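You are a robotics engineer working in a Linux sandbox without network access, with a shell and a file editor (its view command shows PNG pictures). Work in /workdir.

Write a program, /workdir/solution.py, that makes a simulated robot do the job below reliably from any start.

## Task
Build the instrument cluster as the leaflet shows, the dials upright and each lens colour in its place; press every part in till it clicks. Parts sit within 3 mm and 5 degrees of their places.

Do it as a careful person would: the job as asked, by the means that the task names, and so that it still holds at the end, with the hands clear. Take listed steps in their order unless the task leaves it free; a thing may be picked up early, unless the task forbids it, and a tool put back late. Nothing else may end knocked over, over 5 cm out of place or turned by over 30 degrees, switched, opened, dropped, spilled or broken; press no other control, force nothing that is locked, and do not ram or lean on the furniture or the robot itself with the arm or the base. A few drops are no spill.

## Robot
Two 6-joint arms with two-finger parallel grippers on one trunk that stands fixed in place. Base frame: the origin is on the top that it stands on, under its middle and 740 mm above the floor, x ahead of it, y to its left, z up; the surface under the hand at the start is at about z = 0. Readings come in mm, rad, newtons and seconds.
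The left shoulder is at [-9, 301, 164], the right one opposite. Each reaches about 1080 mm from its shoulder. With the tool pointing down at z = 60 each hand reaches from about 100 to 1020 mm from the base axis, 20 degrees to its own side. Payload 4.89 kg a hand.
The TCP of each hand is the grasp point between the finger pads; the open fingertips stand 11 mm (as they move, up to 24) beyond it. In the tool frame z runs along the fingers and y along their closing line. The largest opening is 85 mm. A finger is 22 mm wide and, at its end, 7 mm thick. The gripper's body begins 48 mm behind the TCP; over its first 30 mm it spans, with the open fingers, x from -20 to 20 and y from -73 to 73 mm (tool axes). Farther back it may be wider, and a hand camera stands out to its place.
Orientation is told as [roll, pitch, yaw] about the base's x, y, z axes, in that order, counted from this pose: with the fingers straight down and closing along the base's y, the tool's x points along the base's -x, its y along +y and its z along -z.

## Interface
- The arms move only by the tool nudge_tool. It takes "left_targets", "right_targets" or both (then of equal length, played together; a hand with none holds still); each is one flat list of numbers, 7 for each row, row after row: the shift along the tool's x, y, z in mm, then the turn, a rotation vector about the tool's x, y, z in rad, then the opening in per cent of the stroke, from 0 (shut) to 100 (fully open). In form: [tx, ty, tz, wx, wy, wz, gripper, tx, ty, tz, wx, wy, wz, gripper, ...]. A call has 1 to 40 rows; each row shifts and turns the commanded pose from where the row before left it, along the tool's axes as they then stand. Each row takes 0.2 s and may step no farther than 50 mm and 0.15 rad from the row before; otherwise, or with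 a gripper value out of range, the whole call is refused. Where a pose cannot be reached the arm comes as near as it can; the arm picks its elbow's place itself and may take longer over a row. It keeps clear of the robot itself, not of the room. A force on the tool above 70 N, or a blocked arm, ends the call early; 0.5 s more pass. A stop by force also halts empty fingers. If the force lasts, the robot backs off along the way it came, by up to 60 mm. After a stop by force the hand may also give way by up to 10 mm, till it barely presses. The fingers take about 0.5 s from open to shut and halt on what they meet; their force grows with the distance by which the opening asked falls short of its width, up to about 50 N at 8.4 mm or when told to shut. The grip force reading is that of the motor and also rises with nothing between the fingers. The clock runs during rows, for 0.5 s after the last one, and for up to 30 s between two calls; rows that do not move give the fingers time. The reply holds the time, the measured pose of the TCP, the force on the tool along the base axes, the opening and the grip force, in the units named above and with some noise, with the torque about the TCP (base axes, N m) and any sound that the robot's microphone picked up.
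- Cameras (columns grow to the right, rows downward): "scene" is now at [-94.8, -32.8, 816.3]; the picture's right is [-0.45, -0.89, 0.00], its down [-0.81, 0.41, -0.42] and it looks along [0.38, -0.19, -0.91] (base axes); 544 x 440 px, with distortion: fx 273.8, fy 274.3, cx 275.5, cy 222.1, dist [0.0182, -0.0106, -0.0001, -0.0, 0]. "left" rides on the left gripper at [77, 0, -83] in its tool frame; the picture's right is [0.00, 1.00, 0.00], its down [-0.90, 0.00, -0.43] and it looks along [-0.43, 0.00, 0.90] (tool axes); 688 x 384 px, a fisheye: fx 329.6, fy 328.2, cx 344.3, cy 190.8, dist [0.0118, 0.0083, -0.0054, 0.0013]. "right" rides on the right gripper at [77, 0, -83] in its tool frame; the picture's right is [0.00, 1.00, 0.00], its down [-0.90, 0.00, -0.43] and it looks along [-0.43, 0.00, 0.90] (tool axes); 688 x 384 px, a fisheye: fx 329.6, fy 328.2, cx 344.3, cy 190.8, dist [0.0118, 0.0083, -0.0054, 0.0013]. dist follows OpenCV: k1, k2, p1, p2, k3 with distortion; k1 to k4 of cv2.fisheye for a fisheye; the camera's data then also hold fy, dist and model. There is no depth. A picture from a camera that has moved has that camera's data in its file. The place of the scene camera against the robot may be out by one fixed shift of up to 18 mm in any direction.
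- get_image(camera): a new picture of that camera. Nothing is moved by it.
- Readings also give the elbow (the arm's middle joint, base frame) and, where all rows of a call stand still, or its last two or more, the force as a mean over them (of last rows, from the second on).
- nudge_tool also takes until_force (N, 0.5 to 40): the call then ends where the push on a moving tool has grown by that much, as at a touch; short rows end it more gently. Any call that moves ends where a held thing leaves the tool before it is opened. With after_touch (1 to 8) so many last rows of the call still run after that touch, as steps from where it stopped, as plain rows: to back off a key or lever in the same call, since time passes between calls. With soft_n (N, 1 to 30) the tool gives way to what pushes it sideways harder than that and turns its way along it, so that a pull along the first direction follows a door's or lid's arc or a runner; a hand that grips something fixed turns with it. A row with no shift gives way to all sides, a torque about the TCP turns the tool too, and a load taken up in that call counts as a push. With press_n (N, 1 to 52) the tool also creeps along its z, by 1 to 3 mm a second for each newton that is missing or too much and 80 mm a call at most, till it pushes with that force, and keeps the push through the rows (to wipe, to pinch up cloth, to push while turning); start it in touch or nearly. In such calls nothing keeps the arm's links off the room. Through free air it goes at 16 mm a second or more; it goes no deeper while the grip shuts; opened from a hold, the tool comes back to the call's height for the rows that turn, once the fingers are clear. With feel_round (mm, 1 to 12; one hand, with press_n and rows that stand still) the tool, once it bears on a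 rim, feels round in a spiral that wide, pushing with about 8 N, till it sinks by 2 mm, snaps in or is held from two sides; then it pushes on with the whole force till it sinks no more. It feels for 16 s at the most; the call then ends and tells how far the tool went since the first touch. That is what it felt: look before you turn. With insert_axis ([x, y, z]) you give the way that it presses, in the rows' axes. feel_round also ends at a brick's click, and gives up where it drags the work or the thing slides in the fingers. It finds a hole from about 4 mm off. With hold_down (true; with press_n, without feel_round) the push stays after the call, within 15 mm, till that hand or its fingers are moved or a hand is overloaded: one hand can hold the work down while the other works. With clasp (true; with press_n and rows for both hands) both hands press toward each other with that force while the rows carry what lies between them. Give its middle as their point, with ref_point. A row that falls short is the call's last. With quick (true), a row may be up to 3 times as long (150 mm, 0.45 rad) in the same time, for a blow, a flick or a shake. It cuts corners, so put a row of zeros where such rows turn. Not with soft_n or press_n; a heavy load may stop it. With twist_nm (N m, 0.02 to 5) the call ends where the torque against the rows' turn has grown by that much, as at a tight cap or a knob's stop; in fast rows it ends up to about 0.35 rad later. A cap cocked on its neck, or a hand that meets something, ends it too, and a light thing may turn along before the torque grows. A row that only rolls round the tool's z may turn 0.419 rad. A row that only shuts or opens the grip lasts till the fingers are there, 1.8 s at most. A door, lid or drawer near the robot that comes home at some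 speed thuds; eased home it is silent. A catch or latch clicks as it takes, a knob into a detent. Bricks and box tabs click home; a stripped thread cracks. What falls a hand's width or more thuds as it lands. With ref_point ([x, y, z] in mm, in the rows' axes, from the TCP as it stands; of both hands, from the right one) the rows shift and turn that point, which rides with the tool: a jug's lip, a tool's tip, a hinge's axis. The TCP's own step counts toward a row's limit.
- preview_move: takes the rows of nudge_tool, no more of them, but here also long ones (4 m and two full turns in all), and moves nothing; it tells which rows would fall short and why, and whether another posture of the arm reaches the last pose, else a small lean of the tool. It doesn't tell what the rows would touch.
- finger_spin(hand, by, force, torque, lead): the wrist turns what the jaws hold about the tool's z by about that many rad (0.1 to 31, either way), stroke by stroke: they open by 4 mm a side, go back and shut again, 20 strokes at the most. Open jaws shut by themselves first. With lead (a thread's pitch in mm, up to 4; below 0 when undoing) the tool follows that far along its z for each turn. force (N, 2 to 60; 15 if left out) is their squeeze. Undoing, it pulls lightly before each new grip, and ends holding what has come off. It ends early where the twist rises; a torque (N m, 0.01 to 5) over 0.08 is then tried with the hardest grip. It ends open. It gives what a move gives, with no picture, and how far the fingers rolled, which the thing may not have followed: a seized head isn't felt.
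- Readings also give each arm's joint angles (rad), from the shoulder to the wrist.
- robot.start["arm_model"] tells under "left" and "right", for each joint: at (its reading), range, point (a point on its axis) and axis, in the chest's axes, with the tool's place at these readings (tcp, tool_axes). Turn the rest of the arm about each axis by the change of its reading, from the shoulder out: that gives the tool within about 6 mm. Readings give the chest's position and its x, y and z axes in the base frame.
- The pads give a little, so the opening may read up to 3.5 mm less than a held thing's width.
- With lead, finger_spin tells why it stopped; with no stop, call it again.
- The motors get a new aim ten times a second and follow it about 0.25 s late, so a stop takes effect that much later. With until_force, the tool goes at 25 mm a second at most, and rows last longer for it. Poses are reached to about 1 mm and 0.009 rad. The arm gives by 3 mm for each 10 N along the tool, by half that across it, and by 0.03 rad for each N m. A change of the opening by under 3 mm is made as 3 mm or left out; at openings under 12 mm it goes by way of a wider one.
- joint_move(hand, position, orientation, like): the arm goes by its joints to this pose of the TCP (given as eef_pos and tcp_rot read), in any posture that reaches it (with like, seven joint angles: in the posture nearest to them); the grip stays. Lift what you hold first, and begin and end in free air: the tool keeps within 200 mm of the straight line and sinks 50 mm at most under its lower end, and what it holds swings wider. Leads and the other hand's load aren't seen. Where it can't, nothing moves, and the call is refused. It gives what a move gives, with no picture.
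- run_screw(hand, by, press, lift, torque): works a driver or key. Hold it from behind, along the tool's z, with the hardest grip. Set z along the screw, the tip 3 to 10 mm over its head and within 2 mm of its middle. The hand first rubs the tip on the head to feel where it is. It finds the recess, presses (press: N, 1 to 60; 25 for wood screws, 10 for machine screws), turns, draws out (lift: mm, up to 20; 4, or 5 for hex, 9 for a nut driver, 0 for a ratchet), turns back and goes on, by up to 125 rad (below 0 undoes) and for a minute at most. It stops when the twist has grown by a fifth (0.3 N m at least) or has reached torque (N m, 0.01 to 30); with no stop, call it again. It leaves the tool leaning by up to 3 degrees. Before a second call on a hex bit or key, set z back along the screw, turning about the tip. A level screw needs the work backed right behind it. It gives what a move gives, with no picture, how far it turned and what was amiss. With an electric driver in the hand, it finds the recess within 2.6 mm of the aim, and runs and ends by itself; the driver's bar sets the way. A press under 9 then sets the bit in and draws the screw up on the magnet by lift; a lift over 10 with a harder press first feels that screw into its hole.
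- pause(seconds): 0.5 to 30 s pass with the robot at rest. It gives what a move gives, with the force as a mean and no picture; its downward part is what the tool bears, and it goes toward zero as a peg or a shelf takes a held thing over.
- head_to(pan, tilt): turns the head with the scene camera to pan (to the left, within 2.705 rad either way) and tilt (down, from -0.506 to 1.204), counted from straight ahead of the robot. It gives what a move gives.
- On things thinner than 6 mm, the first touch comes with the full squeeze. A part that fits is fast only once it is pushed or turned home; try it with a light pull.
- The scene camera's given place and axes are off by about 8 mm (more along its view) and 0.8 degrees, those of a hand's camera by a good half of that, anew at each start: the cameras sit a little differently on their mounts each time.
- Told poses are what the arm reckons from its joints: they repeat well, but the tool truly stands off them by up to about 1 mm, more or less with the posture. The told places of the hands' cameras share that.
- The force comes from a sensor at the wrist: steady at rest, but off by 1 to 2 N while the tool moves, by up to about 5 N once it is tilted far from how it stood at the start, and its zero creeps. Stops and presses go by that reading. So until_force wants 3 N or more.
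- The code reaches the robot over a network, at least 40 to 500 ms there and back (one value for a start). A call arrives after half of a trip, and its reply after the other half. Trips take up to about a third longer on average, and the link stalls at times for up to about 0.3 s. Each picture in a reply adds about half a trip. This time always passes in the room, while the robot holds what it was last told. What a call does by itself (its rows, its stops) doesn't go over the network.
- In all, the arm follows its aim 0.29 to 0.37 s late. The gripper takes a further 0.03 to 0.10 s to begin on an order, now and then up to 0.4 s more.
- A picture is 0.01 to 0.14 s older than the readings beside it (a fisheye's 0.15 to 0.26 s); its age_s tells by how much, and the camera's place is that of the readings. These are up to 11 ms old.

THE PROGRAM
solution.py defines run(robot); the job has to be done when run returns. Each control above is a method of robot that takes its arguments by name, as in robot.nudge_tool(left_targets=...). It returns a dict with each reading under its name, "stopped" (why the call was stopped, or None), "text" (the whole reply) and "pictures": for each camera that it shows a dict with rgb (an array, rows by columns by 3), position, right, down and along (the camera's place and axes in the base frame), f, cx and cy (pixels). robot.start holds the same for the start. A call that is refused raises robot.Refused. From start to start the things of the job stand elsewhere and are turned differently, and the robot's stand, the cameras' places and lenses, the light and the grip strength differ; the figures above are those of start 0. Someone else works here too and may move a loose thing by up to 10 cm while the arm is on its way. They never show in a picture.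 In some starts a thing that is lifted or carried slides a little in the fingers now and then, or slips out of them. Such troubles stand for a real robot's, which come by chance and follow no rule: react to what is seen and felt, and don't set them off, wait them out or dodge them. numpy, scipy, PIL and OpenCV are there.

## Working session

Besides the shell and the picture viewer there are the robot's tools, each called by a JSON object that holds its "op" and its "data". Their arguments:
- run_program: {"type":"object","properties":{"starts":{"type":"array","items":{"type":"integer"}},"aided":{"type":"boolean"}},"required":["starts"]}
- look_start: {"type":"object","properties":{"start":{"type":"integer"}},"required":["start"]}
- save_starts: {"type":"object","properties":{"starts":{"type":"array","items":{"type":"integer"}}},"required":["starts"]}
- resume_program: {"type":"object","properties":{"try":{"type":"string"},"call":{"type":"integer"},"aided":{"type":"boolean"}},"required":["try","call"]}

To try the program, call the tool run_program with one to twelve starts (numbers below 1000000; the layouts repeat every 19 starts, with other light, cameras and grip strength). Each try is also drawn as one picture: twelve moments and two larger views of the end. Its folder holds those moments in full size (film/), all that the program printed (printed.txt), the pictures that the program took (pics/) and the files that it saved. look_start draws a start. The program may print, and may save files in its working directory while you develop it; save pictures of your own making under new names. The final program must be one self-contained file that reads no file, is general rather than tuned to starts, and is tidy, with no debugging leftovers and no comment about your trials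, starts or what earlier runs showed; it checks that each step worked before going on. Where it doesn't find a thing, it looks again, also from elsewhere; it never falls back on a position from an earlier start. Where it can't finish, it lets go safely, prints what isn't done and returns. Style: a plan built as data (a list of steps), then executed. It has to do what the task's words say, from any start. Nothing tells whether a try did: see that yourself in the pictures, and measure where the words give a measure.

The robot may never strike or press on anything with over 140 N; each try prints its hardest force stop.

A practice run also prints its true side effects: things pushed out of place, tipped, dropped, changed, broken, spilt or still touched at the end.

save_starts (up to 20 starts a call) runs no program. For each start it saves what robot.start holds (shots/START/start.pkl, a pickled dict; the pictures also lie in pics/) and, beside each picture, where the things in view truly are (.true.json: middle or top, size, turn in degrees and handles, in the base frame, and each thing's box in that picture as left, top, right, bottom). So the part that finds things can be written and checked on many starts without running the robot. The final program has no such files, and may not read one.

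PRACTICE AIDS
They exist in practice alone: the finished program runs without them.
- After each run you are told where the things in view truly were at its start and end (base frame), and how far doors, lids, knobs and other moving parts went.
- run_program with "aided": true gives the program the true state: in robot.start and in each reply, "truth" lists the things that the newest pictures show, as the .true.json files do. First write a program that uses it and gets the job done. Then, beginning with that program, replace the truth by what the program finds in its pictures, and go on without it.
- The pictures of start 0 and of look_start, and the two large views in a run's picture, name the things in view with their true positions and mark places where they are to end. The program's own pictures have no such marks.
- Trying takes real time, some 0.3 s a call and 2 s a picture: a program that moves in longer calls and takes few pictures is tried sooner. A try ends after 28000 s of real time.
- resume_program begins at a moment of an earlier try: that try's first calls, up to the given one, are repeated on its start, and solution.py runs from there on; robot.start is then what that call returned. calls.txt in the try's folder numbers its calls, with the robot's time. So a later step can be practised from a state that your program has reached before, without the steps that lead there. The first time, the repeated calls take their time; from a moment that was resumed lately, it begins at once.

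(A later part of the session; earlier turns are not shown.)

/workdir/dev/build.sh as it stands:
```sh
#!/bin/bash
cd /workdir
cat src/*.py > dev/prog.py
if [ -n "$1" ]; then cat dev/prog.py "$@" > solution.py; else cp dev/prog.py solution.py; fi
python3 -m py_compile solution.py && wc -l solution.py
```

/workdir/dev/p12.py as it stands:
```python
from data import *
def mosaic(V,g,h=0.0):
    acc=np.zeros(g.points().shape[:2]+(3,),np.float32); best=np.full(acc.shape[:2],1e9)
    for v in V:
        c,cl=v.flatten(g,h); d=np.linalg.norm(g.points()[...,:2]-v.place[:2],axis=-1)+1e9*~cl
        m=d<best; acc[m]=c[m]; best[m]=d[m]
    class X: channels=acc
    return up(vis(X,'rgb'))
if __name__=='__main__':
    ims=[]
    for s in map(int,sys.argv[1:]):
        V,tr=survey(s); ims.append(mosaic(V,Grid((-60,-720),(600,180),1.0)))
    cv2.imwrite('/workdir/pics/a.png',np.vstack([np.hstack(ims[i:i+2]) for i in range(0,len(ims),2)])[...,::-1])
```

```bash
cd /workdir && cat src/d_parts.py src/e_find.py
```

```text
# ---------------------------------------------------------------------------------------------
# The parts: how they look, what room they take and how they can be held. A part's frame has its
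# origin under its middle. Its x points to the glass of a lying bulb, to twelve o'clock on a dial,
# and to the far side of housing and cover; u, v and w are a point's place in that frame.
# ---------------------------------------------------------------------------------------------

def ramp(value, none, full):
    return np.clip((value - none) / (full - none), 0.0, 1.0)


def shade(name, channels):
    """How well each pixel fits a named shade: from 0 to 1, or on an open scale for the comparatives."""
    light, cool, green = np.moveaxis(channels, -1, 0)
    shades = {
        "bench": lambda: ramp(np.hypot(cool, 1.5 * green), 0.24, 0.14),
        "wood": lambda: shade("bench", channels) * ramp(light, 0.0, 0.2),
        "grey": lambda: ramp(cool, 0.08, 0.18) * ramp(cool, 0.85, 0.7) * ramp(np.abs(green), 0.2, 0.13),
        "white": lambda: shade("grey", channels) * ramp(light, 0.0, 0.25),
        "dark": lambda: ramp(cool, 0.08, 0.18) * ramp(np.abs(green), 0.2, 0.13) * ramp(light, 0.35, 0.1),
        "steel blue": lambda: ramp(cool, 0.55, 0.7),
        "orange": lambda: ramp(cool, -0.25, -0.45) * ramp(green, -0.25, -0.12) * ramp(light, -0.6, -0.35),
        "red": lambda: ramp(green, -0.18, -0.32) * ramp(cool, 0.1, -0.1),
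        "green": lambda: ramp(green, 0.3, 0.45),
        "blue": lambda: ramp(cool, 0.9, 1.15),
        "cooler": lambda: cool,
        "warmer": lambda: -np.exp(cool),
        "greener": lambda: green,
        "redder": lambda: -np.exp(green + cool / 2),
        "lighter": lambda: 0.3 * light,
        "darker": lambda: -0.3 * np.exp(light),
        "paler": lambda: cool + 0.3 * light,
    }
    return 1 - shade(name[4:], channels) if name.startswith("not ") else shades[name]()


@dataclass
class Rim:
    """An edge that shows in pictures: inside it, the shade named as contrast is stronger."""
    places: np.ndarray
    normals: np.ndarray
    profile: list
    contrast: str

    def outline(self, eye):
        """The points of the profile, (outward, height), that stand out farthest for an eye in the part's frame."""
        out, height = np.array(self.profile, float).T
        ahead = ((self.places - eye[:2]) * self.normals).sum(1)[:, None] + out
        best = np.argmax(np.arctan2(ahead, eye[2] - height), 1)
        return np.column_stack([self.places + self.normals * out[best, None], height[best]])


def circle(count):
    angles = np.arange(count) * 2 * np.pi / count
    return np.column_stack([np.cos(angles), np.sin(angles)])


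def round_rim(middle, profile, contrast, count=36, hole=False):
    sign = -1 if hole else 1
    return Rim(np.tile(middle, (count, 1)), sign * circle(count), [(sign * r, z) for r, z in profile], contrast)


def straight_rim(corners, profile, contrast, spacing=6.0):
    """A rim along corners that run anticlockwise."""
    places, normals = [], []
    for a, b in zip(np.array(corners[:-1], float), np.array(corners[1:], float)):
        length = np.linalg.norm(b - a)
        count, margin = max(3, int(length / spacing)), min(3.0, 0.25 * length) / length
        places.append(a + np.linspace(margin, 1 - margin, count)[:, None] * (b - a))
        normals.append(np.tile([b[1] - a[1], a[0] - b[0]], (count, 1)) / length)
    return Rim(np.vstack(places), np.vstack(normals), profile, contrast)


def box(u, v, near, far, half):
    """Signed distance from a rectangle that is symmetric in v."""
    along, across = np.maximum(near - u, u - far), np.abs(v) - half
    return np.where((along > 0) & (across > 0), np.hypot(along, across), np.maximum(along, across))


def band(distance, low, high):
    return (distance >= low) & (distance <= high)


def ring(low, high):
    return lambda u, v: band(np.hypot(u, v), low, high)


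def prisms(w, *layers):
    """Distance from upright bodies, each given as (distance from its outline, height)."""
    return np.min([np.hypot(np.maximum(outline, 0), np.maximum(w - top, 0)) for outline, top in layers], 0)


@dataclass(eq=False)
class Grip:
    """The tool's pose in the part's frame. A grip that does not fit serves only to move the part."""
    hold: np.ndarray
    width: float
    lean: float
    fits: bool


def grips(middle, width, tip, yaws, leans, fits=False):
    """Grips about a point of the part, with the pads' lowest corners at the height tip."""
    found = []
    for yaw, lean in itertools.product(yaws, leans):
        axes, low_side = attitude(yaw, lean), -1 if lean < 0 else 1
        ahead = min(PAD_WIDTH / 2 * np.cos(lean), 5.0 / np.tan(abs(lean) + 1e-9))
        corner = np.r_[middle, tip] + low_side * ahead * heading(yaw)
        found.append(Grip(pose(corner - axes @ [-low_side * PAD_WIDTH / 2, 0, fingertip(width)], axes), width, lean, fits))
    return found


@dataclass(eq=False)
class Kind:
    """Patches (shade, region) find a part in a picture flattened at level; rims then place it exactly."""
    name: str
    height: float
    outline: np.ndarray
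    solid: callable
    patches: list
    rims: list
    level: float
    cell: float = 1.5
    turns: int = 1
    strictness: float = 1.0
    needle: float = None
    grips: list = field(default_factory=list)
    upright: np.ndarray = field(default_factory=lambda: np.eye(4))

    def radius(self):
        return np.linalg.norm(self.outline, axis=1).max()

    def shape(self):
        """Small balls round the part's sides and under it."""
        corners = np.vstack([self.outline, self.outline[:1]])
        return np.vstack([balls([*a * scale, w], [*b * scale, w], 0.5, 12) for a, b in zip(corners, corners[1:])
                          for scale, w in ((1, 0), (1, self.height), (0.6, 0))])


ANY_YAW = np.radians(np.arange(-180, 180, 15))
ENDWISE, CROSSWISE = np.array([0, np.pi]), np.array([-np.pi / 2, np.pi / 2])
LEANS = (0, 0.15, -0.15, 0.3, -0.3, 0.45, -0.45, 0.6, -0.6, 0.8)
SOCKETS = [(-31.0, 32.0 * k) for k in (2, 1, 0, -1, -2)]
LEFT_WELL, RIGHT_WELL = (16.0, 35.0), (16.0, -42.0)
WEB = (16.0, -6.35)
CASE = [(54, -58), (54, 58), (28, 84), (-43, 84), (-52, 75), (-52, -75), (-43, -84), (28, -84), (54, -58)]


def case(u, v):
    return np.maximum(box(u, v, -52, 54, 84), np.maximum(u + np.abs(v) - 112, np.abs(v) - u - 127) * 0.707)


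def to_sockets(u, v):
    return np.min([np.hypot(u - a, v - b) for a, b in SOCKETS], 0)


def to_windows(u, v):
    return np.minimum(np.hypot(u - LEFT_WELL[0], v - LEFT_WELL[1]) - 26, np.hypot(u - RIGHT_WELL[0], v - RIGHT_WELL[1]) - 21)


def lens_kind(colour, contrast):
    return Kind(colour + " lens", 16, 11 * circle(12), lambda u, v, w: prisms(w, (np.hypot(u, v) - 11, 16)),
                [(colour, ring(0, 9)), ("not " + colour, ring(17, 20)), ("not " + colour, ring(14, 17))],
                [round_rim((0, 0), [(11, 5.5), (11, 12), (9.5, 15)], contrast)], level=12,
                grips=grips((0, 0), 22, 6.5, ANY_YAW, LEANS[:5], fits=True) + grips((0, 0), 22, 2.5, ANY_YAW, LEANS[3:]))


def dial_kind(name, radius, needle):
    beside_key = (ENDWISE[:, None] + np.radians(np.arange(-50, 51, 12.5))).ravel()
    return Kind(name, 26, (radius + 1) * circle(20),
                lambda u, v, w: prisms(w, (np.hypot(u, v) - radius, 26), (box(u, v, 0, radius + 4, 4), 22)),
                [("white", ring(0, radius - 6)), ("white", ring(radius - 5, radius - 2)),
                 ("not white", ring(radius + 1.5, radius + 4))],
                [round_rim((0, 0), [(radius + 0.4, 25.3)], "paler", 48)], level=26, needle=needle,
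                grips=grips((0, 0), 2 * radius, 14, beside_key, LEANS[:3], fits=True)
                + grips((0, 0), 2 * radius, 8, beside_key, LEANS) + grips((0, 0), 2 * radius, 17, beside_key, LEANS))


def bezel_kind(name, radius):
    return Kind(name, 14, radius * circle(20), lambda u, v, w: prisms(w, (np.hypot(u, v) - radius, 14)),
                [("grey", ring(radius - 4.5, radius - 1)), ("not grey", ring(radius + 2, radius + 5)),
                 ("not white", ring(0, radius - 15))],
                [round_rim((0, 0), [(radius + 0.1, 11.5)], "cooler", 48)], level=13,
                grips=grips((0, 0), 2 * radius, 7, ANY_YAW, LEANS[:3], fits=True) + grips((0, 0), 2 * radius, 2.5, ANY_YAW, LEANS[3:]))


def bulb_kind():
    """A bulb lies on its side, so it is taken with the hand leaning far over its glass."""
    def plan(u, v):
        return np.minimum(box(u, v, -5, 12, 6), box(u, v, -12, 0, 4.4))

    def flank(first, last, radius):
        profile = [(radius * a, 6 + radius * b) for a, b in circle(24)]
        return [straight_rim(line, profile, "cooler", 1.5) for line in ([(first, 0), (last, 0)], [(last, 0), (first, 0)])]

    ends = [straight_rim([(12, -3), (12, 3)], [(0, 3), (0, 9), (-2, 0.5), (-2, 11.5)], "cooler"),
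            straight_rim([(-12, 3), (-12, -3)], [(0, 3), (0, 9)], "cooler")]
    return Kind("bulb", 12, np.array([(12, -6), (12, 6), (-12, 6), (-12, -6)], float),
                lambda u, v, w: np.hypot(np.maximum(np.abs(u) - 12, 0), np.maximum(np.hypot(v, w - 6) - 6, 0)),
                [("white", lambda u, v: box(u, v, 0, 10, 4.5) <= 0), ("grey", lambda u, v: box(u, v, -10.5, 0, 3) <= 0),
                 ("not grey", lambda u, v: band(plan(u, v), 2.5, 5))],
                flank(-5, 12, 6) + flank(-12, -5, 4.4) + ends, level=6, cell=1.2, turns=16,
                grips=grips((0.5, 0), 12, 1.2, [0], [0.96], fits=True) + grips((0, 0), 24, 1.5, CROSSWISE, LEANS)
                + [grip for u in (2, -3, 7) for grip in grips((u, 0), 12, 1.5, ENDWISE, LEANS)],
                upright=pose([6, 0, 12], about_y(-np.pi / 2)))


BULB = bulb_kind()
SPEEDOMETER = dial_kind("speedometer", 27.5, needle=np.radians(125))
FUEL_GAUGE = dial_kind("fuel gauge", 22.5, needle=np.radians(65.5))
LARGE_BEZEL, SMALL_BEZEL = bezel_kind("large bezel", 29), bezel_kind("small bezel", 24)
ORANGE_LENS, GREEN_LENS = lens_kind("orange", "warmer"), lens_kind("green", "greener")
BLUE_LENS, RED_LENS = lens_kind("blue", "cooler"), lens_kind("red", "redder")
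COVER = Kind(
    "cover", 40, np.array(CASE[:-1], float),
    lambda u, v, w: prisms(w, (np.maximum(case(u, v), -to_windows(u, v)), 25.5), (box(u, v, 46, 55, 60), 40)),
    [("dark", lambda u, v: (case(u, v) < -4) & (to_windows(u, v) > 3) & (to_sockets(u, v) > 11) & (u > -42)),
     ("not dark", lambda u, v: to_windows(u, v) < -5), ("not dark", lambda u, v: band(case(u, v), 12, 18)),
     ("dark", lambda u, v: band(to_windows(u, v), 2, 7))],
    [round_rim(LEFT_WELL, [(25.7, 24.5)], "cooler", hole=True),
     round_rim(RIGHT_WELL, [(20.7, 24.5)], "cooler", hole=True),
     straight_rim(np.multiply(CASE[1:], [1, 0.99]), [(0, 0), (-0.6, 24.5)], "cooler")], level=25, cell=4.0, turns=72, strictness=0.5,
    grips=grips(WEB, 35.5, 20.5, ENDWISE, [0], fits=True) + grips(WEB, 35.5, 14, ENDWISE, LEANS)
    + grips((-29.8, 35), 44.4, 14, CROSSWISE, LEANS) + grips((-27, -42), 50.1, 14, CROSSWISE, LEANS)
    + grips((16, 71.3), 25.4, 14, ENDWISE, LEANS) + grips((16, -72), 24.1, 14, ENDWISE, LEANS))
HOUSING = Kind(
    "housing", 27, np.array([(54, -84), (54, 84), (42, 102), (-42, 102), (-52, 84), (-52, -84), (-42, -102), (42, -102)], float),
    lambda u, v, w: prisms(w, (box(u, v, -42, 42, 102), 10), (np.hypot(np.abs(u) - 34.3, np.abs(v) - 94.5) - 4, 14),
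                           (np.maximum(case(u, v), -7 - case(u, v)), 22), (np.abs(case(u, v) + 5) - 2, 26),
                           (case(u, v), 16), (to_sockets(u, v) - 8, 27), (np.abs(to_windows(u, v) - 3.8) - 1.5, 23.5)),
    [("white", lambda u, v: (case(u, v) < -4) & (to_sockets(u, v) > 12)), ("not white", lambda u, v: to_sockets(u, v) < 7),
     ("not white", lambda u, v: band(case(u, v), 6, 12)), ("steel blue", lambda u, v: (np.abs(u) < 26) & band(np.abs(v), 90, 99))],
    [straight_rim(side, [(0.5, 9.2), (0.5, 21.7), (-4, 26)], "cooler") for side in (CASE[:2], CASE[4:6])]
    + [round_rim(middle, [(7.85, 15.6), (7.85, 26.7)], "darker", 16) for middle in SOCKETS]
    + [straight_rim([(42 * s, 86 * s), (42 * s, 102 * s), (-42 * s, 102 * s), (-42 * s, 86 * s)], [(-0.3, 0), (-0.3, 9.2)], "cooler")
       for s in (1, -1)], level=22, cell=3.0, turns=72)
RACK = Kind(
    "rack", 16, np.array([(11, -100), (11, 100), (-11, 100), (-11, -100)], float),
    lambda u, v, w: prisms(w, (box(u, v, -11, 11, 100), 16)),
    [("wood", lambda u, v: box(u, v, -10, 10, 95) <= 0), ("not wood", lambda u, v: band(box(u, v, -11, 11, 95), 2, 8))],
    [straight_rim([(11 * s, -88 * s), (11 * s, 88 * s)], [(0, 15)], "lighter") for s in (1, -1)]
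    + [round_rim((0, 0), [(4.8, 15)], "lighter", 16, hole=True)], level=15, cell=2.0, turns=72)
LOOSE_KINDS = [COVER, SPEEDOMETER, FUEL_GAUGE, LARGE_BEZEL, SMALL_BEZEL, ORANGE_LENS, GREEN_LENS, BLUE_LENS, RED_LENS, BULB]


# ---------------------------------------------------------------------------------------------
# Finding parts in pictures
# ---------------------------------------------------------------------------------------------

@dataclass(eq=False)
class Part:
    kind: Kind
    frame: np.ndarray
    score: float = 0.0

    @property
    def place(self):
        return self.frame[:3, 3]

    @property
    def yaw(self):
        return np.arctan2(self.frame[1, 0], self.frame[0, 0])

    def distance(self, points):
        return self.kind.solid(*carry(inverse(self.frame), points).T)

    def overlaps(self, other):
        small, large = sorted((self, other), key=lambda part: part.kind.radius)
        middle = carry(inverse(large.frame), small.place)[:2]
        return cv2.pointPolygonTest(np.float32(large.kind.outline), tuple(middle), True) > -0.4 * small.kind.radius


def apart(first, second):
    """Distance between two places, seen from above."""
    return np.hypot(first[0] - second[0], first[1] - second[1])


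def candidates(view, kind, middle, half, floor=0.0, least=0.3):
    """Where the picture looks like this kind of part, within a square on the bench; best first."""
    margin = kind.radius + 12
    grid = Grid.around(middle, half + margin, kind.cell)
    channels, clear = view.flatten(grid, floor + kind.level)
    maps = [np.where(clear, shade(name, channels), 0.5).astype(np.float32) for name, _ in kind.patches]
    steps = np.arange(-int(margin / kind.cell), int(margin / kind.cell) + 1) * kind.cell
    x, y = np.meshgrid(steps, steps, indexing="ij")
    best, best_yaw = np.zeros(clear.shape), np.zeros(clear.shape)
    for yaw in np.arange(kind.turns) * 2 * np.pi / kind.turns:
        u, v = x * np.cos(yaw) + y * np.sin(yaw), y * np.cos(yaw) - x * np.sin(yaw)
        score = np.ones(clear.shape)
        for fits, (_, region) in zip(maps, kind.patches):
            kernel = region(u, v).astype(np.float32)
            score *= cv2.filter2D(fits, -1, kernel / kernel.sum())
        best_yaw[score > best] = yaw
        best = np.maximum(best, score)
    found = []
    peaks = np.argwhere((best > least) & (best == ndimage.maximum_filter(best, 5)))
    for peak in sorted(map(tuple, peaks), key=lambda index: -best[index]):
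        place = np.r_[grid.place(peak), floor]
        if np.abs(place[:2] - middle[:2]).max() <= half and all(apart(place, o.place) > 1.2 * kind.radius for o in found):
            found.append(Part(kind, pose(place, about_z(best_yaw[peak])), best[peak]))
    return found


def trace(view, part, span):
    """Seek the part's rims within span pixels of where they should show.

    Gives the rim points in the part's frame, the pixels found, the normals in the picture, and
    the number of points that were in view."""
    eye = carry(inverse(part.frame), view.place)
    rims = part.kind.rims
    points = np.vstack([rim.outline(eye) for rim in rims])
    tangents = np.vstack([rim.normals for rim in rims]) @ [[0, 1, 0], [-1, 0, 0]]
    contrasts = np.concatenate([[rim.contrast] * len(rim.places) for rim in rims])
    pixels = view.project(carry(part.frame, points))
    along = view.project(carry(part.frame, points + 0.1 * tangents)) - pixels
    along /= np.linalg.norm(along, axis=1, keepdims=True)
    normals = along @ [[0, 1], [-1, 0]]
    offsets = np.arange(-span - 2, span + 2.01, 0.25)
    lines = pixels[:, None] + offsets[:, None] * normals[:, None]
    samples = [view.sample(lines + k * along[:, None]) for k in (-1, 0, 1)]
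    channels, profiles = np.mean([sample[0] for sample in samples], 0), np.zeros(lines.shape[:2])
    for name in set(contrasts):
        profiles[contrasts == name] = shade(name, channels[contrasts == name])
    fall = -4 * ndimage.gaussian_filter1d(profiles, 2.5, axis=1, order=1)[:, 8:-8]
    peak = fall.argmax(1)
    in_view = samples[1][1].all(1)
    good = in_view & (peak > 0) & (peak < fall.shape[1] - 1) & (fall.max(1) > 0.025)
    before, top, after = (fall[good, peak[good] + k] for k in (-1, 0, 1))
    offset = offsets[8 + peak[good]] + 0.125 * (before - after) / np.minimum(before - 2 * top + after, -1e-9)
    return points[good], pixels[good] + offset[:, None] * normals[good], normals[good], in_view.sum()


def refine(part, views, spans=(5, 3, 2), calibrate=False):
    """Fit the part's place and turn to its rims; with calibrate also its height and the camera's mount.

    Gives the share of the rim in view that lies where it should."""
    camera, share = views[0].camera, 0.0
    for span in spans:
        traces = [trace(view, part, span) for view in views]
        if sum(len(points) for points, *_ in traces) < 10:
            return 0.0
        frame, mount = part.frame, camera.mount

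        def misses(x):
            """The unknowns: blur's swelling of the outline, x, y and turn; then height and mount."""
            part.frame = pose(frame[:3, 3] + [x[1], x[2], x[4] if calibrate else 0.0],
                              frame[:3, :3] @ about_z(x[3] / 50 if part.kind.turns > 1 else 0.0))
            if calibrate:
                camera.mount = mount + x[5:] * [1, 1, 1, 0.005, 0.005, 0.005]
            return np.concatenate([((view.project(carry(part.frame, points)) - pixels) * normals).sum(1) + 0.3 * x[0]
                                   for view, (points, pixels, normals, _) in zip(views, traces)] + [0.3 * x[:1], 0.03 * x[1:]])

        solved = least_squares(misses, np.zeros(11 if calibrate else 4), loss="soft_l1" if span > 3 else "cauchy",
                               f_scale=0.6, max_nfev=15)
        share = (np.abs(misses(solved.x)[:-len(solved.x)]) < 1.2).sum() / sum(found[3] for found in traces)
    return share


def needle(view, dial):
    """The heading of the red needle on a dial's face, and how clearly it stands out."""
    rays = circle(360)[:, None] * np.linspace(0.2, 0.7, 14)[:, None] * dial.kind.radius
    channels, clear = view.sample(view.project(np.dstack([rays, np.full(rays.shape[:2], 26.0)]) + dial.place))
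    redness = channels @ [0, -0.5, -1]
    redness = ndimage.gaussian_filter1d(((redness - np.median(redness)) * clear).mean(1), 1.5, mode="wrap")
    near = redness.argmax() + np.arange(-12, 13)
    weights = np.maximum(redness[near % 360] - 0.4 * redness.max(), 1e-9)
    return np.radians(near @ weights / weights.sum()), redness.max()


def recognise(view, kind, middle, half, floor):
    """The parts of a kind that lie on the bench within a square, exactly placed; best first."""
    parts = []
    steeply_seen = [part for part in candidates(view, kind, middle, half, floor)
                    if apart(part.place, view.place) < 1.25 * (view.place[2] - floor)]
    for part in steeply_seen[:8]:
        part.score = (part.score * refine(part, [view])) ** kind.strictness
        around, clear = view.sample(view.project(part.place + (circle(48) * (kind.radius + 10)) @ np.eye(2, 3))[None])
        on_bench = shade("bench", around[clear]).sum() > 0.3 * clear.sum()
        if kind.needle:
            angle, redness = needle(view, part)
            part.frame = pose(part.place, about_z(angle - kind.needle))
            part.score *= ramp(redness, 0.02, 0.05)
        if on_bench and part.score > 0.4:
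            parts.append(part)
    return sorted(parts, key=lambda part: -part.score)


def is_gone(view, part):
    """Whether the picture shows bare bench where the part was."""
    u, v = np.mgrid[-1:1:21j, -1:1:21j] * part.kind.radius
    inside = part.kind.patches[0][1](u, v)
    points = np.column_stack([u[inside], v[inside], np.full(inside.sum(), part.kind.level)])
    channels, clear = view.sample(view.project(carry(part.frame, points))[None])
    return clear.mean() > 0.5 and shade("bench", channels[clear]).mean() > 0.85
```

```bash
cd /workdir && cat src/f_bench.py src/g_plan.py src/h_work.py
```

```text
# ---------------------------------------------------------------------------------------------
# What is on the bench, and how much room it leaves
# ---------------------------------------------------------------------------------------------

MAP = Grid((-120, -860), (780, 300), 5.0)
LEAFLET_SLOPE = 1.6
SURE = 0.6


class Bench:
    """Fixed things (housing, rack, parts put in), loose parts, and the rest as nameless clutter.

    Hints are doubtful sightings: worth a closer look if no sure one is left, but no obstacles."""

    def __init__(self):
        self.floor, self.fixed, self.loose, self.hints = 0.0, [], [], []
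        self.heights = self.clutter = None

    def notice(self, views, middle=None, half=230.0):
        """Bring the loose parts up to date round a place, or else under each picture's camera; give those seen."""
        seen = [(part.score - apart(part.place, view.place) / 1500, part)
                for view, kind in itertools.product(views, LOOSE_KINDS)
                for part in recognise(view, kind, view.place + [40, 0, 0] if middle is None else middle, half, self.floor)]
        old = [(part.score - 0.1, part) for part in self.loose + self.hints
               if not any(new.kind is part.kind and new.score > SURE and new.overlaps(part) for _, new in seen)]
        kept = []
        for _, part in sorted(seen + old, key=lambda pair: -pair[0] - (pair[1].score > SURE)):
            if not any(part.overlaps(other) for other in self.fixed + kept) and not any(is_gone(view, part) for view in views):
                kept.append(part)
        self.loose, self.hints = [part for part in kept if part.score > SURE], [part for part in kept if part.score <= SURE]
        if self.clutter is not None:
            self.heap_up(self.heights * ~self.shadow([0, 0, 1e6]))
        return [part for _, part in seen if part in self.loose]

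    def best(self, kind):
        return max((part for part in self.loose + self.hints if part.kind is kind), key=lambda part: part.score, default=None)

    def forget(self, part):
        self.loose, self.hints = ([other for other in parts if other is not part] for parts in (self.loose, self.hints))

    def shadow(self, eye):
        """Mask of the map's cells that known things hide from an eye."""
        mask = np.zeros(MAP.points().shape[:2], np.uint8)
        for part in self.fixed + self.loose:
            rays = carry(part.frame, part.kind.shape[:, :3]) - eye
            cells = MAP.index(eye + rays * (self.floor - eye[2]) / rays[:, 2:])
            cv2.fillConvexPoly(mask, cv2.convexHull(np.int32(cells[:, ::-1])), 1)
        return ndimage.binary_dilation(mask, iterations=2)

    def map_clutter(self, views):
        """Whatever is neither bench nor known is taken for a heap; wide paper at the back for a leaflet."""
        bare = strange = paper = np.zeros(MAP.points().shape[:2], bool)
        for view in views:
            channels, clear = view.flatten(MAP, self.floor)
            unknown = clear & ~self.shadow(view.place)
            bare = bare | clear & (shade("bench", channels) > 0.5)
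            strange, paper = strange | unknown, paper | unknown & (shade("grey", channels) > 0.5)
        strange = ndimage.binary_opening(strange & ~bare, np.ones((2, 2)))
        heaps = np.minimum(strange * 10 + 1.6 * ndimage.distance_transform_edt(strange, MAP.cell), 60)
        behind = MAP.points()[..., 0] > self.fixed[0].place[0] + 100
        leaflets = np.maximum.accumulate(ndimage.binary_opening(paper & strange & behind, np.ones((2, 12))), 0)
        self.heap_up(np.clip(LEAFLET_SLOPE * MAP.cell * np.cumsum(leaflets, 0), heaps, 290))

    def heap_up(self, heights):
        if not np.array_equal(heights, self.heights):
            solid = heights[..., None] > np.arange(0, 400, MAP.cell)
            self.heights, self.clutter = heights, ndimage.distance_transform_edt(~solid, MAP.cell) - MAP.cell / 2

    def distance(self, points):
        """How far each point is from the nearest thing, exact up to some 60 mm."""
        cells = (points - [*MAP.low, self.floor]) / MAP.cell
        result = ndimage.map_coordinates(self.clutter, cells.T, order=1, mode="nearest")
        for part in self.fixed + self.loose:
            near = np.linalg.norm(points - part.place, axis=1) < part.kind.radius + 70
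            if near.any():
                result[near] = np.minimum(result[near], part.distance(points[near]))
        return result

    def room(self, shape):
        """The least room round a set of balls. Fingertips may come near the bench; large balls keep a margin."""
        radii = shape[:, 3] + 0.6 * np.clip(shape[:, 3] - 5, 0, 12)
        return (np.minimum(self.distance(shape[:, :3]), shape[:, 2] - self.floor + 4.5) - radii).min()


# ---------------------------------------------------------------------------------------------
# The plan, as the leaflet shows it, and the choice of grips and ways
# ---------------------------------------------------------------------------------------------

@dataclass(eq=False)
class Step:
    """One part to put in: its place in the housing's frame, the height of its underside, and the push."""
    kind: Kind
    where: str
    place: tuple
    height: float
    push: float
    keyed: bool = False


LENS_ROW = [ORANGE_LENS, GREEN_LENS, BLUE_LENS, RED_LENS, ORANGE_LENS]
PLAN = [
    *(Step(BULB, f"socket {n + 1}", SOCKETS[n], 20.0, 30) for n in (4, 3, 2, 1, 0)),
    Step(SPEEDOMETER, "the left well", LEFT_WELL, 15.5, 48, keyed=True),
    Step(FUEL_GAUGE, "the right well", RIGHT_WELL, 15.5, 48, keyed=True),
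    Step(COVER, "the housing", (0, 0), 21.5, 48, keyed=True),
    Step(LARGE_BEZEL, "the left window", LEFT_WELL, 43.5, 45),
    Step(SMALL_BEZEL, "the right window", RIGHT_WELL, 43.5, 45),
    *(Step(kind, f"hole {n + 1}", SOCKETS[n], 42.5, 35) for n, kind in enumerate(LENS_ROW)),
]
NO_LOAD = np.zeros((0, 4))
AMPLE_ROOM = 5.0


@dataclass(eq=False)
class Stance:
    """A pose of the tool with an opening of the fingers, and the room that the fingers have there."""
    tool: np.ndarray
    opening: float
    room: float
    score: float
    grip: Grip = None
    part: Part = None


def look_pose(tool):
    """From where the camera sees a part that is to be taken at this pose."""
    return shifted(tool, 45 * UP - 25 * tool[:3, 2])


def load_shape(kind, grip):
    return placed(inverse(grip.hold), kind.shape)


class Planner:
    def __init__(self, linkage, bench):
        self.linkage, self.bench = linkage, bench

    def stance(self, part, grip, gapes):
        """Rate a grip on a part, with the best of the openings; None if the arm cannot stand so."""
        tool, shape = part.frame @ grip.hold, gripper_shape(grip.width + gapes[-1])
        own_room = min(self.linkage.room(tool, shape), 30)
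        if own_room > 0:
            own_room = min(own_room, self.linkage.room(shifted(tool, 45 * UP), shape))
        if own_room <= 0 or self.bench.room(self.linkage.links(tool)[1]) < 3:
            return None
        room, gape = max((min(self.bench.room(placed(tool, gripper_shape(grip.width + gape))), gape / 2, AMPLE_ROOM), gape)
                         for gape in gapes)
        score = room + own_room / 10 - 3 * abs(grip.lean) - 0.1 * abs(self.linkage.posture(tool)[5])
        return Stance(tool, grip.width + gape, room, score, grip, part)

    def ranked(self, pairs, gapes):
        stances = (self.stance(part, grip, gapes) for part, grip in pairs)
        return sorted((stance for stance in stances if stance and stance.room > -0.5), key=lambda stance: -stance.score)

    def picks(self, part, fits):
        return self.ranked([(part, grip) for grip in part.kind.grips if grip.fits == fits], (5, 8, 14))

    def seats(self, step, grip):
        """The stances in which a part, held so, is home; best first."""
        frames = [self.bench.fixed[0].frame @ pose([*step.place, step.height], about_z(yaw)) @ step.kind.upright
                  for yaw in ([0.0] if step.keyed else ANY_YAW)]
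        return self.ranked([(Part(step.kind, frame), grip) for frame in frames], (4, 7, 11))

    def takes(self, step, part):
        """Stances to take a part in: first those that serve to put it in, unless they are cramped."""
        def serves(stance):
            return any(seat.room > 0.5 and seat.score > 1.5 for seat in self.seats(step, stance.grip))

        direct = self.picks(part, True)
        yield from filter(serves, (stance for stance in direct if stance.room >= 2.4))
        cramped = [stance for stance in direct if stance.room < 2.4]
        for stance in sorted(cramped + self.picks(part, False), key=lambda stance: -stance.score - stance.grip.fits):
            if not stance.grip.fits or serves(stance):
                yield stance

    def rests(self, kind, grip, near):
        """Stances to lay a held part down in, where it can be taken again with a grip that fits."""
        spots = Grid((140, -600), (460, 100), 20.0).points(self.bench.floor).reshape(-1, 3)
        free = self.bench.distance(spots + 3 * UP) - min(kind.radius, 55)
        reach = np.linalg.norm((spots - self.linkage.shoulder)[:, :2], axis=1)
        cost = 0.15 * np.maximum(340 - reach, 0) + 0.03 * np.linalg.norm(spots - near, axis=1) - np.minimum(free, 45)
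        for index in (index for index in np.argsort(cost) if free[index] > 6):
            parts = [Part(kind, pose(spots[index], about_z(yaw)), 1.0) for yaw in ANY_YAW[::2]]
            parts = [part for part in parts if self.bench.distance(carry(part.frame, kind.shape[:, :3])).min() > 6]
            for stance in self.ranked([(part, grip) for part in parts], (4, 7, 11)):
                again = (self.stance(stance.part, other, (14,)) for other in kind.grips if other.fits)
                if stance.room > 3 and any(other and other.room > 4 and other.score + 3 * abs(other.grip.lean) > 7.5 for other in again):
                    yield stance

    def ways(self, start, goal, shape):
        """Ways up, across and down to the goal that keep clear of everything; the lowest first."""
        def raised(tool, height):
            ends = placed(tool, shape)
            return shifted(tool, max(0.0, self.bench.floor + height - (ends[:, 2] - ends[:, 3]).min()) * UP)

        def stretched(tool):
            return self.linkage.tool(np.maximum(self.linkage.posture(tool), [-np.inf, 300] + [-np.inf] * 4))

        def clear(tool):
            return (self.bench.room(np.vstack([placed(tool, shape), self.linkage.links(tool)[1]])) > 8
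                    and self.linkage.room(tool, shape) > 0)

        for roundabout, height in itertools.product((False, True), (40, 60, 80, 120, 180)):
            first, last = raised(start, height), raised(goal, height)
            corners = [first, stretched(first), stretched(last), last] if roundabout else [first, last]
            way = [first] + [tool for ends in zip(corners, corners[1:]) for tool in self.linkage.swing(*ends)]
            if all(map(clear, way)):
                yield [first, *way, last, goal]


# ---------------------------------------------------------------------------------------------
# Doing the work
# ---------------------------------------------------------------------------------------------

CAMERA_PLACE, CAMERA_AXIS = np.array([77.0, 0.0, -83.0]), np.array([-0.43, 0.0, 0.903])
SURVEY = [(420, -480), (420, -250), (420, -20), (240, 0), (120, -10), (90, -200), (240, -250), (240, -480), (130, -570)]
HOUSING_LOOKS = [(0, 0.1, 230), (0, 0.45, 180), (0.8, 0.6, 210), (1.57, 0, 190), (1.2, 0.3, 200),
                 (0, -0.15, 200), (-0.8, 0.6, 210), (-1.57, 0, 190), (-1.2, 0.3, 200)]
TRIES = 8


def aimed(camera_place, axes):
    return pose(camera_place - axes @ CAMERA_PLACE, axes)


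class Assembler:
    def __init__(self, robot):
        self.robot, self.hand, self.linkage = robot, Hand(robot, "right"), Linkage(robot.start)
        self.camera, self.bench = Camera(), Bench()
        self.planner = Planner(self.linkage, self.bench)
        self.kind = self.grip = None

    # Moving and looking

    def shape(self):
        if self.grip:
            return np.vstack([gripper_shape(self.grip.width), load_shape(self.kind, self.grip)])
        return gripper_shape(self.hand.opening)

    def move(self, *goals, **options):
        if not self.hand.move(*goals, **options):
            raise Trouble(self.hand.stopped)

    def go(self, goal, then=()):
        """Move to the goal, if there is a way and the poses after it can be reached too."""
        if not self.grip and self.bench.room(placed(goal, self.shape())) < 3:
            return False
        for way in itertools.islice(self.planner.ways(self.hand.aim, goal, self.shape()), 3):
            if self.hand.can_go([*way, *then]):
                self.move(*way, rest=1)
                return True
        return False

    def look(self):
        self.move(self.hand.aim)
        tool = self.hand.pose
        shape = np.vstack([*self.linkage.links(tool), HEAD_POST, placed(tool, gripper_shape(round(self.hand.width)))])
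        return View(self.robot.get_image(camera="right")["pictures"]["right"], tool, self.camera, shape)

    def survey(self, offset=(0, 0)):
        """Pictures of the whole bench from above."""
        self.move(shifted(self.hand.aim, max(0, 130 - self.hand.aim[2, 3]) * UP), opening=STROKE)
        views = []
        for place in SURVEY:
            way = self.linkage.swing(self.hand.aim, aimed(np.r_[np.add(place, offset), 330], attitude(0, 0.25)))
            if self.hand.can_go(way):
                self.move(*way, rest=1)
                views.append(self.look())
        return views

    def prepare(self):
        """Get the other arm out of the way, find the housing, calibrate the camera on it and map the bench."""
        other = Hand(self.robot, "left")
        other.move(shifted(other.pose, max(0, 330 - other.pose[2, 3]) * UP), pose([400, 400, 330], attitude(0)))
        views = self.survey()
        housing = self.find(HOUSING, views, np.array([320.0, -280.0]), 200)
        self.bench.fixed = [housing]
        refine(housing, views, (8, 5))
        self.bench.map_clutter(views)
        close = []
        for yaw, lean, distance in HOUSING_LOOKS:
            axes = attitude(yaw, lean)
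            if self.go(aimed(housing.place + 15 * UP - distance * axes @ CAMERA_AXIS, axes)):
                close.append(self.look())
        if refine(housing, views + close, (14, 9, 5, 3, 2, 2), calibrate=True) < 0.4:
            raise Trouble("the housing does not look as it should")
        self.bench.floor = housing.place[2]
        self.bench.fixed.append(self.find(RACK, views, housing.place - [110, 0, 0], 80))
        refine(self.bench.fixed[1], views)
        self.bench.notice(views)
        self.bench.map_clutter(views + close)

    def find(self, kind, views, middle, half):
        nearest = sorted(views, key=lambda view: apart(view.place, middle))[:4]
        found = [part for view in nearest for part in candidates(view, kind, middle, half, self.bench.floor, 0.2)]
        if not found:
            raise Trouble(f"the {kind.name} is not to be seen")
        return max(found, key=lambda part: part.score)

    # Taking a part

    def seek(self, kind):
        for offset in ((0, 0), (30, 50), (-20, -40)):
            if self.bench.best(kind):
                break
            self.bench.notice(self.survey(offset))
        if not self.bench.best(kind):
            raise Trouble("it is not to be seen")
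        return self.bench.best(kind)

    def approach(self, step):
        """Come over a part and look at it until the grip chosen still suits what the picture shows."""
        part = self.seek(step.kind)
        for _ in range(TRIES):
            self.hand.opening = 70.0
            for stance in itertools.islice(self.planner.takes(step, part), 25):
                if self.go(look_pose(stance.tool), then=[shifted(stance.tool, 40 * UP), stance.tool]):
                    break
            else:
                raise Trouble("the hand cannot get at it")
            seen = [new for new in self.bench.notice([self.look()], part.place, 110) if new.kind is step.kind]
            if not any(new.overlaps(part) for new in seen):
                self.bench.forget(part)
                part = min(seen, key=lambda new: apart(new.place, part.place)) if seen else self.seek(step.kind)
                continue
            part = next(new for new in seen if new.overlaps(part))
            now = self.planner.stance(part, stance.grip, (5, 8, 14))
            if now and now.room > min(stance.room - 1, 2) and np.linalg.norm(turn_between(now.tool, stance.tool)) < 0.3:
                return now
        raise Trouble("it is never where it was seen")

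    def take(self, step):
        stance = self.approach(step)
        part, grip = stance.part, stance.grip
        self.move(shifted(stance.tool, 45 * UP), opening=stance.opening)
        self.move(shifted(stance.tool, 32 * UP), rest=1)
        self.hand.settle(shifted(stance.tool, 32 * UP), inverse(grip.hold)[:3, 3])
        self.move(shifted(self.hand.aim, (stance.tool[2, 3] - self.hand.pose[2, 3]) * UP), step=5, until_force=7)
        self.move(self.hand.aim, opening=0, rest=1)
        if abs(self.hand.width - grip.width) > 2.5:
            self.move(self.hand.aim, opening=stance.opening, rest=1)
            raise Trouble(f"the fingers did not close on it as they should")
        inside = inverse(self.hand.pose) @ part.frame
        inside[1, 3] = inverse(grip.hold)[1, 3]
        self.kind, self.grip = part.kind, Grip(inverse(inside), grip.width, grip.lean, grip.fits)
        self.bench.forget(part)

    # Putting it down or in

    def lower(self, stances):
        """Carry the held part over the first of the stances that can be reached, and lower it till it touches."""
        for stance in itertools.islice(stances, 12):
            above = shifted(stance.tool, 13 * UP)
            if self.go(above, then=[stance.tool]):
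                self.hand.settle(above, inverse(self.grip.hold)[:3, 3])
                self.hand.move(shifted(self.hand.aim, -15 * UP), step=2.5, until_force=5)
                return stance
        raise Trouble("the hand cannot bring it there")

    def release(self, stance):
        self.move(self.hand.aim, opening=stance.opening, rest=1)
        self.kind = self.grip = None
        self.move(shifted(self.hand.aim, 25 * UP), step=10)

    def lay_down(self):
        stance = self.lower(self.planner.rests(self.kind, self.grip, self.hand.aim[:3, 3]))
        self.release(stance)
        self.bench.loose.append(stance.part)

    def put_in(self, step):
        stance = self.lower(self.planner.seats(step, self.grip))
        down = self.hand.aim[:3, :3].T @ -UP
        self.hand.move(self.hand.aim, rest=9, press_n=step.push, feel_round=4, insert_axis=[float(x) for x in down])
        if "snap" not in self.hand.text:
            raise Trouble("it did not click")
        self.release(stance)
        self.bench.fixed.append(stance.part)

    def carry_out(self, step):
        for _ in range(TRIES):
            try:
                self.take(step)
                if self.grip.fits:
                    return self.put_in(step)
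                self.lay_down()
            except Trouble as trouble:
                print(f"{step.kind.name}: {trouble}")
                if self.grip:
                    self.lay_down()
        raise Trouble("it would not go in")


def run(robot):
    assembler = Assembler(robot)
    assembler.prepare()
    for step in PLAN:
        assembler.carry_out(step)
```

```bash
cd /workdir && cat dev/data.py dev/q9.py dev/t_prep.py dev/sheet.py; ls runs | tail -5
```

```text
import glob,pickle,json,os,sys
from prog import *
from tools import save,grid as tile
START=pickle.load(open('/workdir/shots/0/start.pkl','rb')); LK=Linkage(START)
def survey_runs(): return {int(f.split('start')[1].split('/')[0]):f for f in sorted(glob.glob('/workdir/runs/01[345]_*/survey.pkl'))}
def mkview(T,p,mount,w=85):
    return View(p,T,mount,np.vstack([*LK.links(T),HEAD_POST,placed(T,gripper_shape(w))]))
def survey(s):
    o=pickle.load(open(survey_runs()[s],'rb')); m=Camera(); V=[mkview(T,p,m) for T,p,_ in o]; tr={}
    for _,_,t in o:
        t=t['things'] if isinstance(t,dict) else t
        for x in t: tr[(x['name'],tuple(x['centre']))]=x
    return V,list(tr.values())
def u8(a): return np.clip(a,0,255).astype(np.uint8)
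def up(a): return np.ascontiguousarray(a[::-1,::-1])
def close(s,run='016'):
    o=pickle.load(open(f'/workdir/runs/{run}_start{s}/close.pkl','rb')); m=Camera(); tr={}
    for _,_,t,_ in o:
        t=t['things'] if isinstance(t,dict) else t
        for x in t: tr[(x['name'],tuple(x['centre']))]=x
    return [(mkview(T,p,m),tag,T) for T,p,_,tag in o],list(tr.values())
KINDS={k.name:k for k in (BULB,SPEEDOMETER,FUEL_GAUGE,LARGE_BEZEL,SMALL_BEZEL,ORANGE_LENS,GREEN_LENS,BLUE_LENS,RED_LENS,COVER)}
def kind_of(n): return KINDS.get(n.replace('warning ','').replace('cluster ',''))
def true_part(t):
    k=kind_of(t['name']); cen=np.array(t['centre'],float); a=np.radians(t['yaw']+90)
    if k.needle: cen-=2*heading(a)
    if k is COVER: cen-=heading(a)
    if k is BULB: a-=np.pi/2
    return Part(k,pose([cen[0],cen[1],t['foot_top_z'][0]],about_z(a)))
def vis(v,mode='cool'):
    c=v.channels
    if mode=='cool': return u8(np.dstack([128+c[...,1]*200]*3))
    l=c[...,0]+4.75; d=c[...,1]-0.42; g=c[...,2]+0.05; r=np.stack([-d/2-g/3,2*g/3,d/2-g/3],-1); e=np.exp(r); return u8(e/e.mean(-1,keepdims=True)*np.exp(l)[...,None]-6)
def overlay(v,p,size=300,span=4,mode='cool',mag=1.25):
    pts=np.vstack([r.outline(carry(inverse(p.frame),v.place)) for r in p.kind.rims]); px=v.project(carry(p.frame,pts))
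    c=(px.max(0)+px.min(0))/2; h=(px.max(0)-px.min(0)).max()/2*mag
    g=np.stack(np.meshgrid(np.linspace(-h,h,size),np.linspace(-h,h,size)),-1)+c
    im=cv2.remap(vis(v,mode),g.astype('f4'),None,cv2.INTER_CUBIC); f=lambda q:tuple(int(x) for x in ((q-c+h)/(2*h)*(size-1)).round())
    for q in px: cv2.circle(im,f(q),1,(255,0,0),-1)
    for q in trace(v,p,span)[1]: cv2.circle(im,f(q),1,(0,255,0),-1)
    return up(im)
def calibrated(s):
    V,tr=close(s); H=candidates(V[3][0],HOUSING,np.array([330,-250.]),60)[0]
    refine(H,[v for v,tag,_ in V if tag=='survey'],(6,4)); sh=refine(H,[v for v,tag,_ in V if tag in('survey','housing')],(14,9,5,3,2,2),True)
    return V,tr,H,sh
def prep_file(s):
    return sorted(glob.glob(f'/workdir/runs/*_start{s}/prep.pkl'))[-1]
def prep(s):
    """views (calibrated), truth, housing"""
    o=pickle.load(open(prep_file(s),'rb')); m=Camera(); V=[mkview(x[0],x[1],m,round(x[3])) for x in o]; tr={}
    for x in o:
        t=x[2]; t=t['things'] if isinstance(t,dict) else t
        for y in t or []: tr[(y['name'],tuple(y['centre']))]=y
    a=Assembler.__new__(Assembler); a.bench=Bench(); f=f'/tmp/cal{s}.pkl'
    if os.path.exists(f): m.mount,F,RF=pickle.load(open(f,'rb'))
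    else:
        H=a.find(HOUSING,V[:9],np.array([320.,-280]),200); refine(H,V[:9],(8,5)); refine(H,V,(14,9,5,3,2,2),True); F=H.frame; a.bench.floor=F[2,3]
        R=a.find(RACK,V[:9],H.place-[110,0,0],80); refine(R,V[:9]); RF=R.frame; pickle.dump((m.mount,F,RF),open(f,'wb'))
    a.bench.floor=F[2,3]; a.bench.fixed=[Part(HOUSING,F),Part(RACK,RF)]
    return V,list(tr.values()),a.bench
from data import *
from multiprocessing import Pool
from p12 import mosaic
cv2.setNumThreads(1)
def one(s):
    V,tr,b=prep(s); b.notice(V[:9]); b.map_clutter(V); pickle.dump(([(p.kind.name,p.frame,p.score) for p in b.loose],b.heights),open(f"/tmp/bench{s}.pkl","wb"))
    T=[true_part(t) for t in tr if kind_of(t['name'])]; out=[]; used=[]
    for t in T:
        m=[p for p in b.loose+b.hints if p.kind is t.kind and apart(p.place,t.place)<8]; used+=m
        out.append((t.kind.name,m[0].score if m else 0,apart(m[0].place,t.place) if m else 0,abs(wrap(m[0].yaw-t.yaw))*(t.kind.turns>1 or bool(t.kind.needle)) if m else 0,s))
    fp=[(p.kind.name,round(float(p.score),2),s,p.place[:2].round().astype(int).tolist()) for p in b.loose+b.hints if p not in used]
    g=Grid((-60,-720),(600,180),1.5); im=mosaic(V[:9],g).copy(); P=lambda q:(int((180-q[1])/1.5),int((600-q[0])/1.5))
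    cl=ndimage.map_coordinates(b.clutter,((g.points(4.)-[*MAP.low,0])/5).reshape(-1,3).T,order=1).reshape(im.shape[:2])
    im[up(cl)<0,0]=255
    cl=ndimage.map_coordinates(b.clutter,((g.points(80.)-[*MAP.low,0])/5).reshape(-1,3).T,order=1).reshape(im.shape[:2])
    im[up(cl)<0,1]=0
    for p in b.fixed+b.loose: cv2.polylines(im,[np.array([P(q) for q in carry(p.frame,p.kind.outline@np.eye(2,3))])],True,(0,255,255) if p in used or p in b.fixed else (255,0,255),1)
    print(s,b.fixed[0].place.round(1),flush=True); return out,fp,im
if __name__=='__main__':
    R=Pool(2).map(one,list(map(int,sys.argv[1:])))
    for k in KINDS:
        v=np.array([o[1:] for r in R for o in r[0] if o[0]==k]); print(k,'low',[(round(float(a[0]),2),int(a[3])) for a in v[np.argsort(v[:,0])[:4]]],'err',np.percentile(v[:,1],[50,100]).round(1),'yaw',np.sort(v[:,2])[-2:].round(2))
    fp=[f for r in R for f in r[1]]; print(len(fp),sorted(fp,key=lambda f:-f[1])[:8])
    ims=[r[2] for r in R][:9]; ims+=[ims[0]*0]*(9-len(ims))
    cv2.imwrite('/workdir/pics/a.png',np.vstack([np.hstack(ims[i:i+3]) for i in range(0,9,3)])[...,::-1])


import pickle
def run(robot):
    a=Assembler(robot); out=[]; look0=a.look; gi=robot.get_image
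    class R:
        def __getattr__(s,n): return getattr(robot,n)
        def get_image(s,**k):
            r=gi(**k); out.append((a.hand.pose,r['pictures']['right'],r.get('truth'),a.hand.width)); return r
    a.robot=R()
    try: a.prepare()
    finally: pickle.dump(out,open('prep.pkl','wb'))
    print(len(out),a.bench.fixed[0].place.round(1))
import sys,glob,cv2,numpy as np
run=sorted(glob.glob('/workdir/runs/'+sys.argv[1]+'*'))[-1]
f=[x for x in sorted(glob.glob(run+'/pics/*.png')) if '/000_' not in x]
sel=eval('f'+sys.argv[2]) if sys.argv[2][0]=='[' else [f[int(i)] for i in sys.argv[2].split(',')]
crop=len(sys.argv)>3
ims=[]
for x in sel:
    im=cv2.imread(x)
    im=cv2.resize(im,(688,384)) if 'scene' in x else im[::-1,::-1]
    if crop: im=cv2.resize(im[20:250,200:490],None,fx=1.4,fy=1.4,interpolation=cv2.INTER_CUBIC)
    im=np.ascontiguousarray(im); cv2.putText(im,x.split('/')[-1][:-4]+' #%d'%f.index(x),(3,im.shape[0]-6),0,0.5,(0,255,255),1); ims.append(im)
n=4 if crop else 2
while len(ims)%n: ims.append(ims[0]*0)
cv2.imwrite('/workdir/pics/a.png',np.vstack([np.hstack(ims[i:i+n]) for i in range(0,len(ims),n)])); print(len(f))
019_start52
019_start53
019_start54
019_start55
019_start56
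```

```bash
cd /workdir && dev/build.sh && cd dev && (time python3 q9.py 38 39 40 41 42 43 44 45 46 47 > /tmp/q9a.txt 2>&1 & time python3 q9.py 48 49 50 51 52 53 54 55 56 > /tmp/q9b.txt 2>&1; wait); cat /tmp/q9a.txt /tmp/q9b.txt
```

```text
1168 solution.py
40 [ 338.1 -255.     0.9]
38 [ 287.9 -205.1    0.9]
41 [ 338.3 -255.     1.1]
39 [ 288.5 -405.4    1. ]
44 [ 337.8 -355.     1. ]
42 [ 338.  -254.6    0.9]
45 [ 338.1 -255.1    0.8]
43 [ 337.7 -304.8    0.9]
46 [ 337.6 -254.2    1. ]
47 [ 338.6 -254.4    0.8]
bulb low [(0.69, 39), (0.75, 40), (0.8, 41), (0.88, 42)] err [0.6 2.1] yaw [0.05 0.05]
speedometer low [(0.96, 41), (0.96, 43), (0.98, 39), (0.98, 38)] err [0.4 1.2] yaw [0.01 0.01]
fuel gauge low [(0.96, 46), (0.97, 43), (0.98, 42), (0.98, 39)] err [0.7 1.3] yaw [0.02 0.03]
large bezel low [(0.79, 46), (0.93, 38), (0.98, 47), (1.0, 39)] err [0.5 1.4] yaw [0. 0.]
small bezel low [(0.93, 46), (0.95, 39), (0.97, 38), (0.99, 44)] err [0.5 1.1] yaw [0. 0.]
orange lens low [(0.83, 38), (0.86, 39), (0.86, 45), (0.88, 46)] err [0.6 1.3] yaw [0. 0.]
green lens low [(0.9, 45), (0.95, 47), (0.95, 39), (0.97, 40)] err [0.7 1.3] yaw [0. 0.]
blue lens low [(0.89, 40), (0.9, 45), (0.91, 42), (0.92, 41)] err [0.7 1.7] yaw [0. 0.]
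red lens low [(0.93, 41), (0.93, 45), (0.95, 47), (0.97, 42)] err [0.7 1. ] yaw [0. 0.]
cover low [(0.83, 43), (0.85, 47), (0.86, 46), (0.86, 45)] err [0.6 1.3] yaw [0.01 0.01]
52 [('bulb', 0.63, 46, [390, 205]), ('bulb', 0.56, 44, [229, -741]), ('bulb', 0.56, 46, [308, 138]), ('bulb', 0.55, 40, [391, 200]), ('bulb', 0.55, 44, [303, 101]), ('bulb', 0.55, 47, [320, 79]), ('bulb', 0.53, 45, [308, 78]), ('bulb', 0.52, 41, [309, 138])]
48 [ 338.6 -254.9    0.7]
50 [ 287.9 -204.6    0.6]
49 [ 338.  -254.     0.8]
51 [ 338.1 -255.1    1.1]
54 [ 337.9 -254.8    0.5]
52 [ 287.9 -204.7    1. ]
55 [ 337.9 -205.1    0.8]
53 [ 338.  -254.6    0.8]
56 [ 337.9 -254.9    0.7]
bulb low [(0.0, 52), (0.0, 52), (0.81, 54), (0.91, 51)] err [0.7 2.6] yaw [0.05 0.06]
speedometer low [(0.88, 50), (0.94, 48), (0.98, 52), (0.98, 49)] err [0.9 1.5] yaw [0.01 0.03]
fuel gauge low [(0.94, 55), (0.95, 48), (0.96, 56), (0.97, 54)] err [0.6 0.8] yaw [0.01 0.02]
large bezel low [(0.93, 48), (0.94, 53), (0.98, 55), (1.0, 52)] err [0.7 1.2] yaw [0. 0.]
small bezel low [(0.9, 50), (0.91, 52), (0.94, 53), (0.97, 49)] err [0.6 1.1] yaw [0. 0.]
orange lens low [(0.83, 51), (0.89, 54), (0.89, 52), (0.89, 51)] err [0.7 1.8] yaw [0. 0.]
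green lens low [(0.85, 51), (0.89, 55), (0.9, 56), (0.91, 52)] err [0.6 1.4] yaw [0. 0.]
blue lens low [(0.87, 55), (0.9, 56), (0.92, 54), (0.93, 53)] err [0.8 1. ] yaw [0. 0.]
red lens low [(0.93, 51), (0.94, 52), (0.95, 53), (0.96, 54)] err [0.4 0.9] yaw [0. 0.]
cover low [(0.74, 48), (0.76, 51), (0.81, 55), (0.82, 52)] err [0.6 1.2] yaw [0.01 0.01]
43 [('bulb', 0.63, 50, [267, 197]), ('bulb', 0.56, 56, [537, -123]), ('bulb', 0.55, 49, [315, 78]), ('bulb', 0.55, 50, [258, 127]), ('bulb', 0.54, 49, [308, 139]), ('bulb', 0.54, 55, [307, 128]), ('bulb', 0.53, 51, [308, 78]), ('bulb', 0.53, 56, [303, 201])]
real	2m25.643s
user	2m8.738s
sys	0m1.665s

real	2m35.952s
user	4m56.151s
sys	0m3.195s
```

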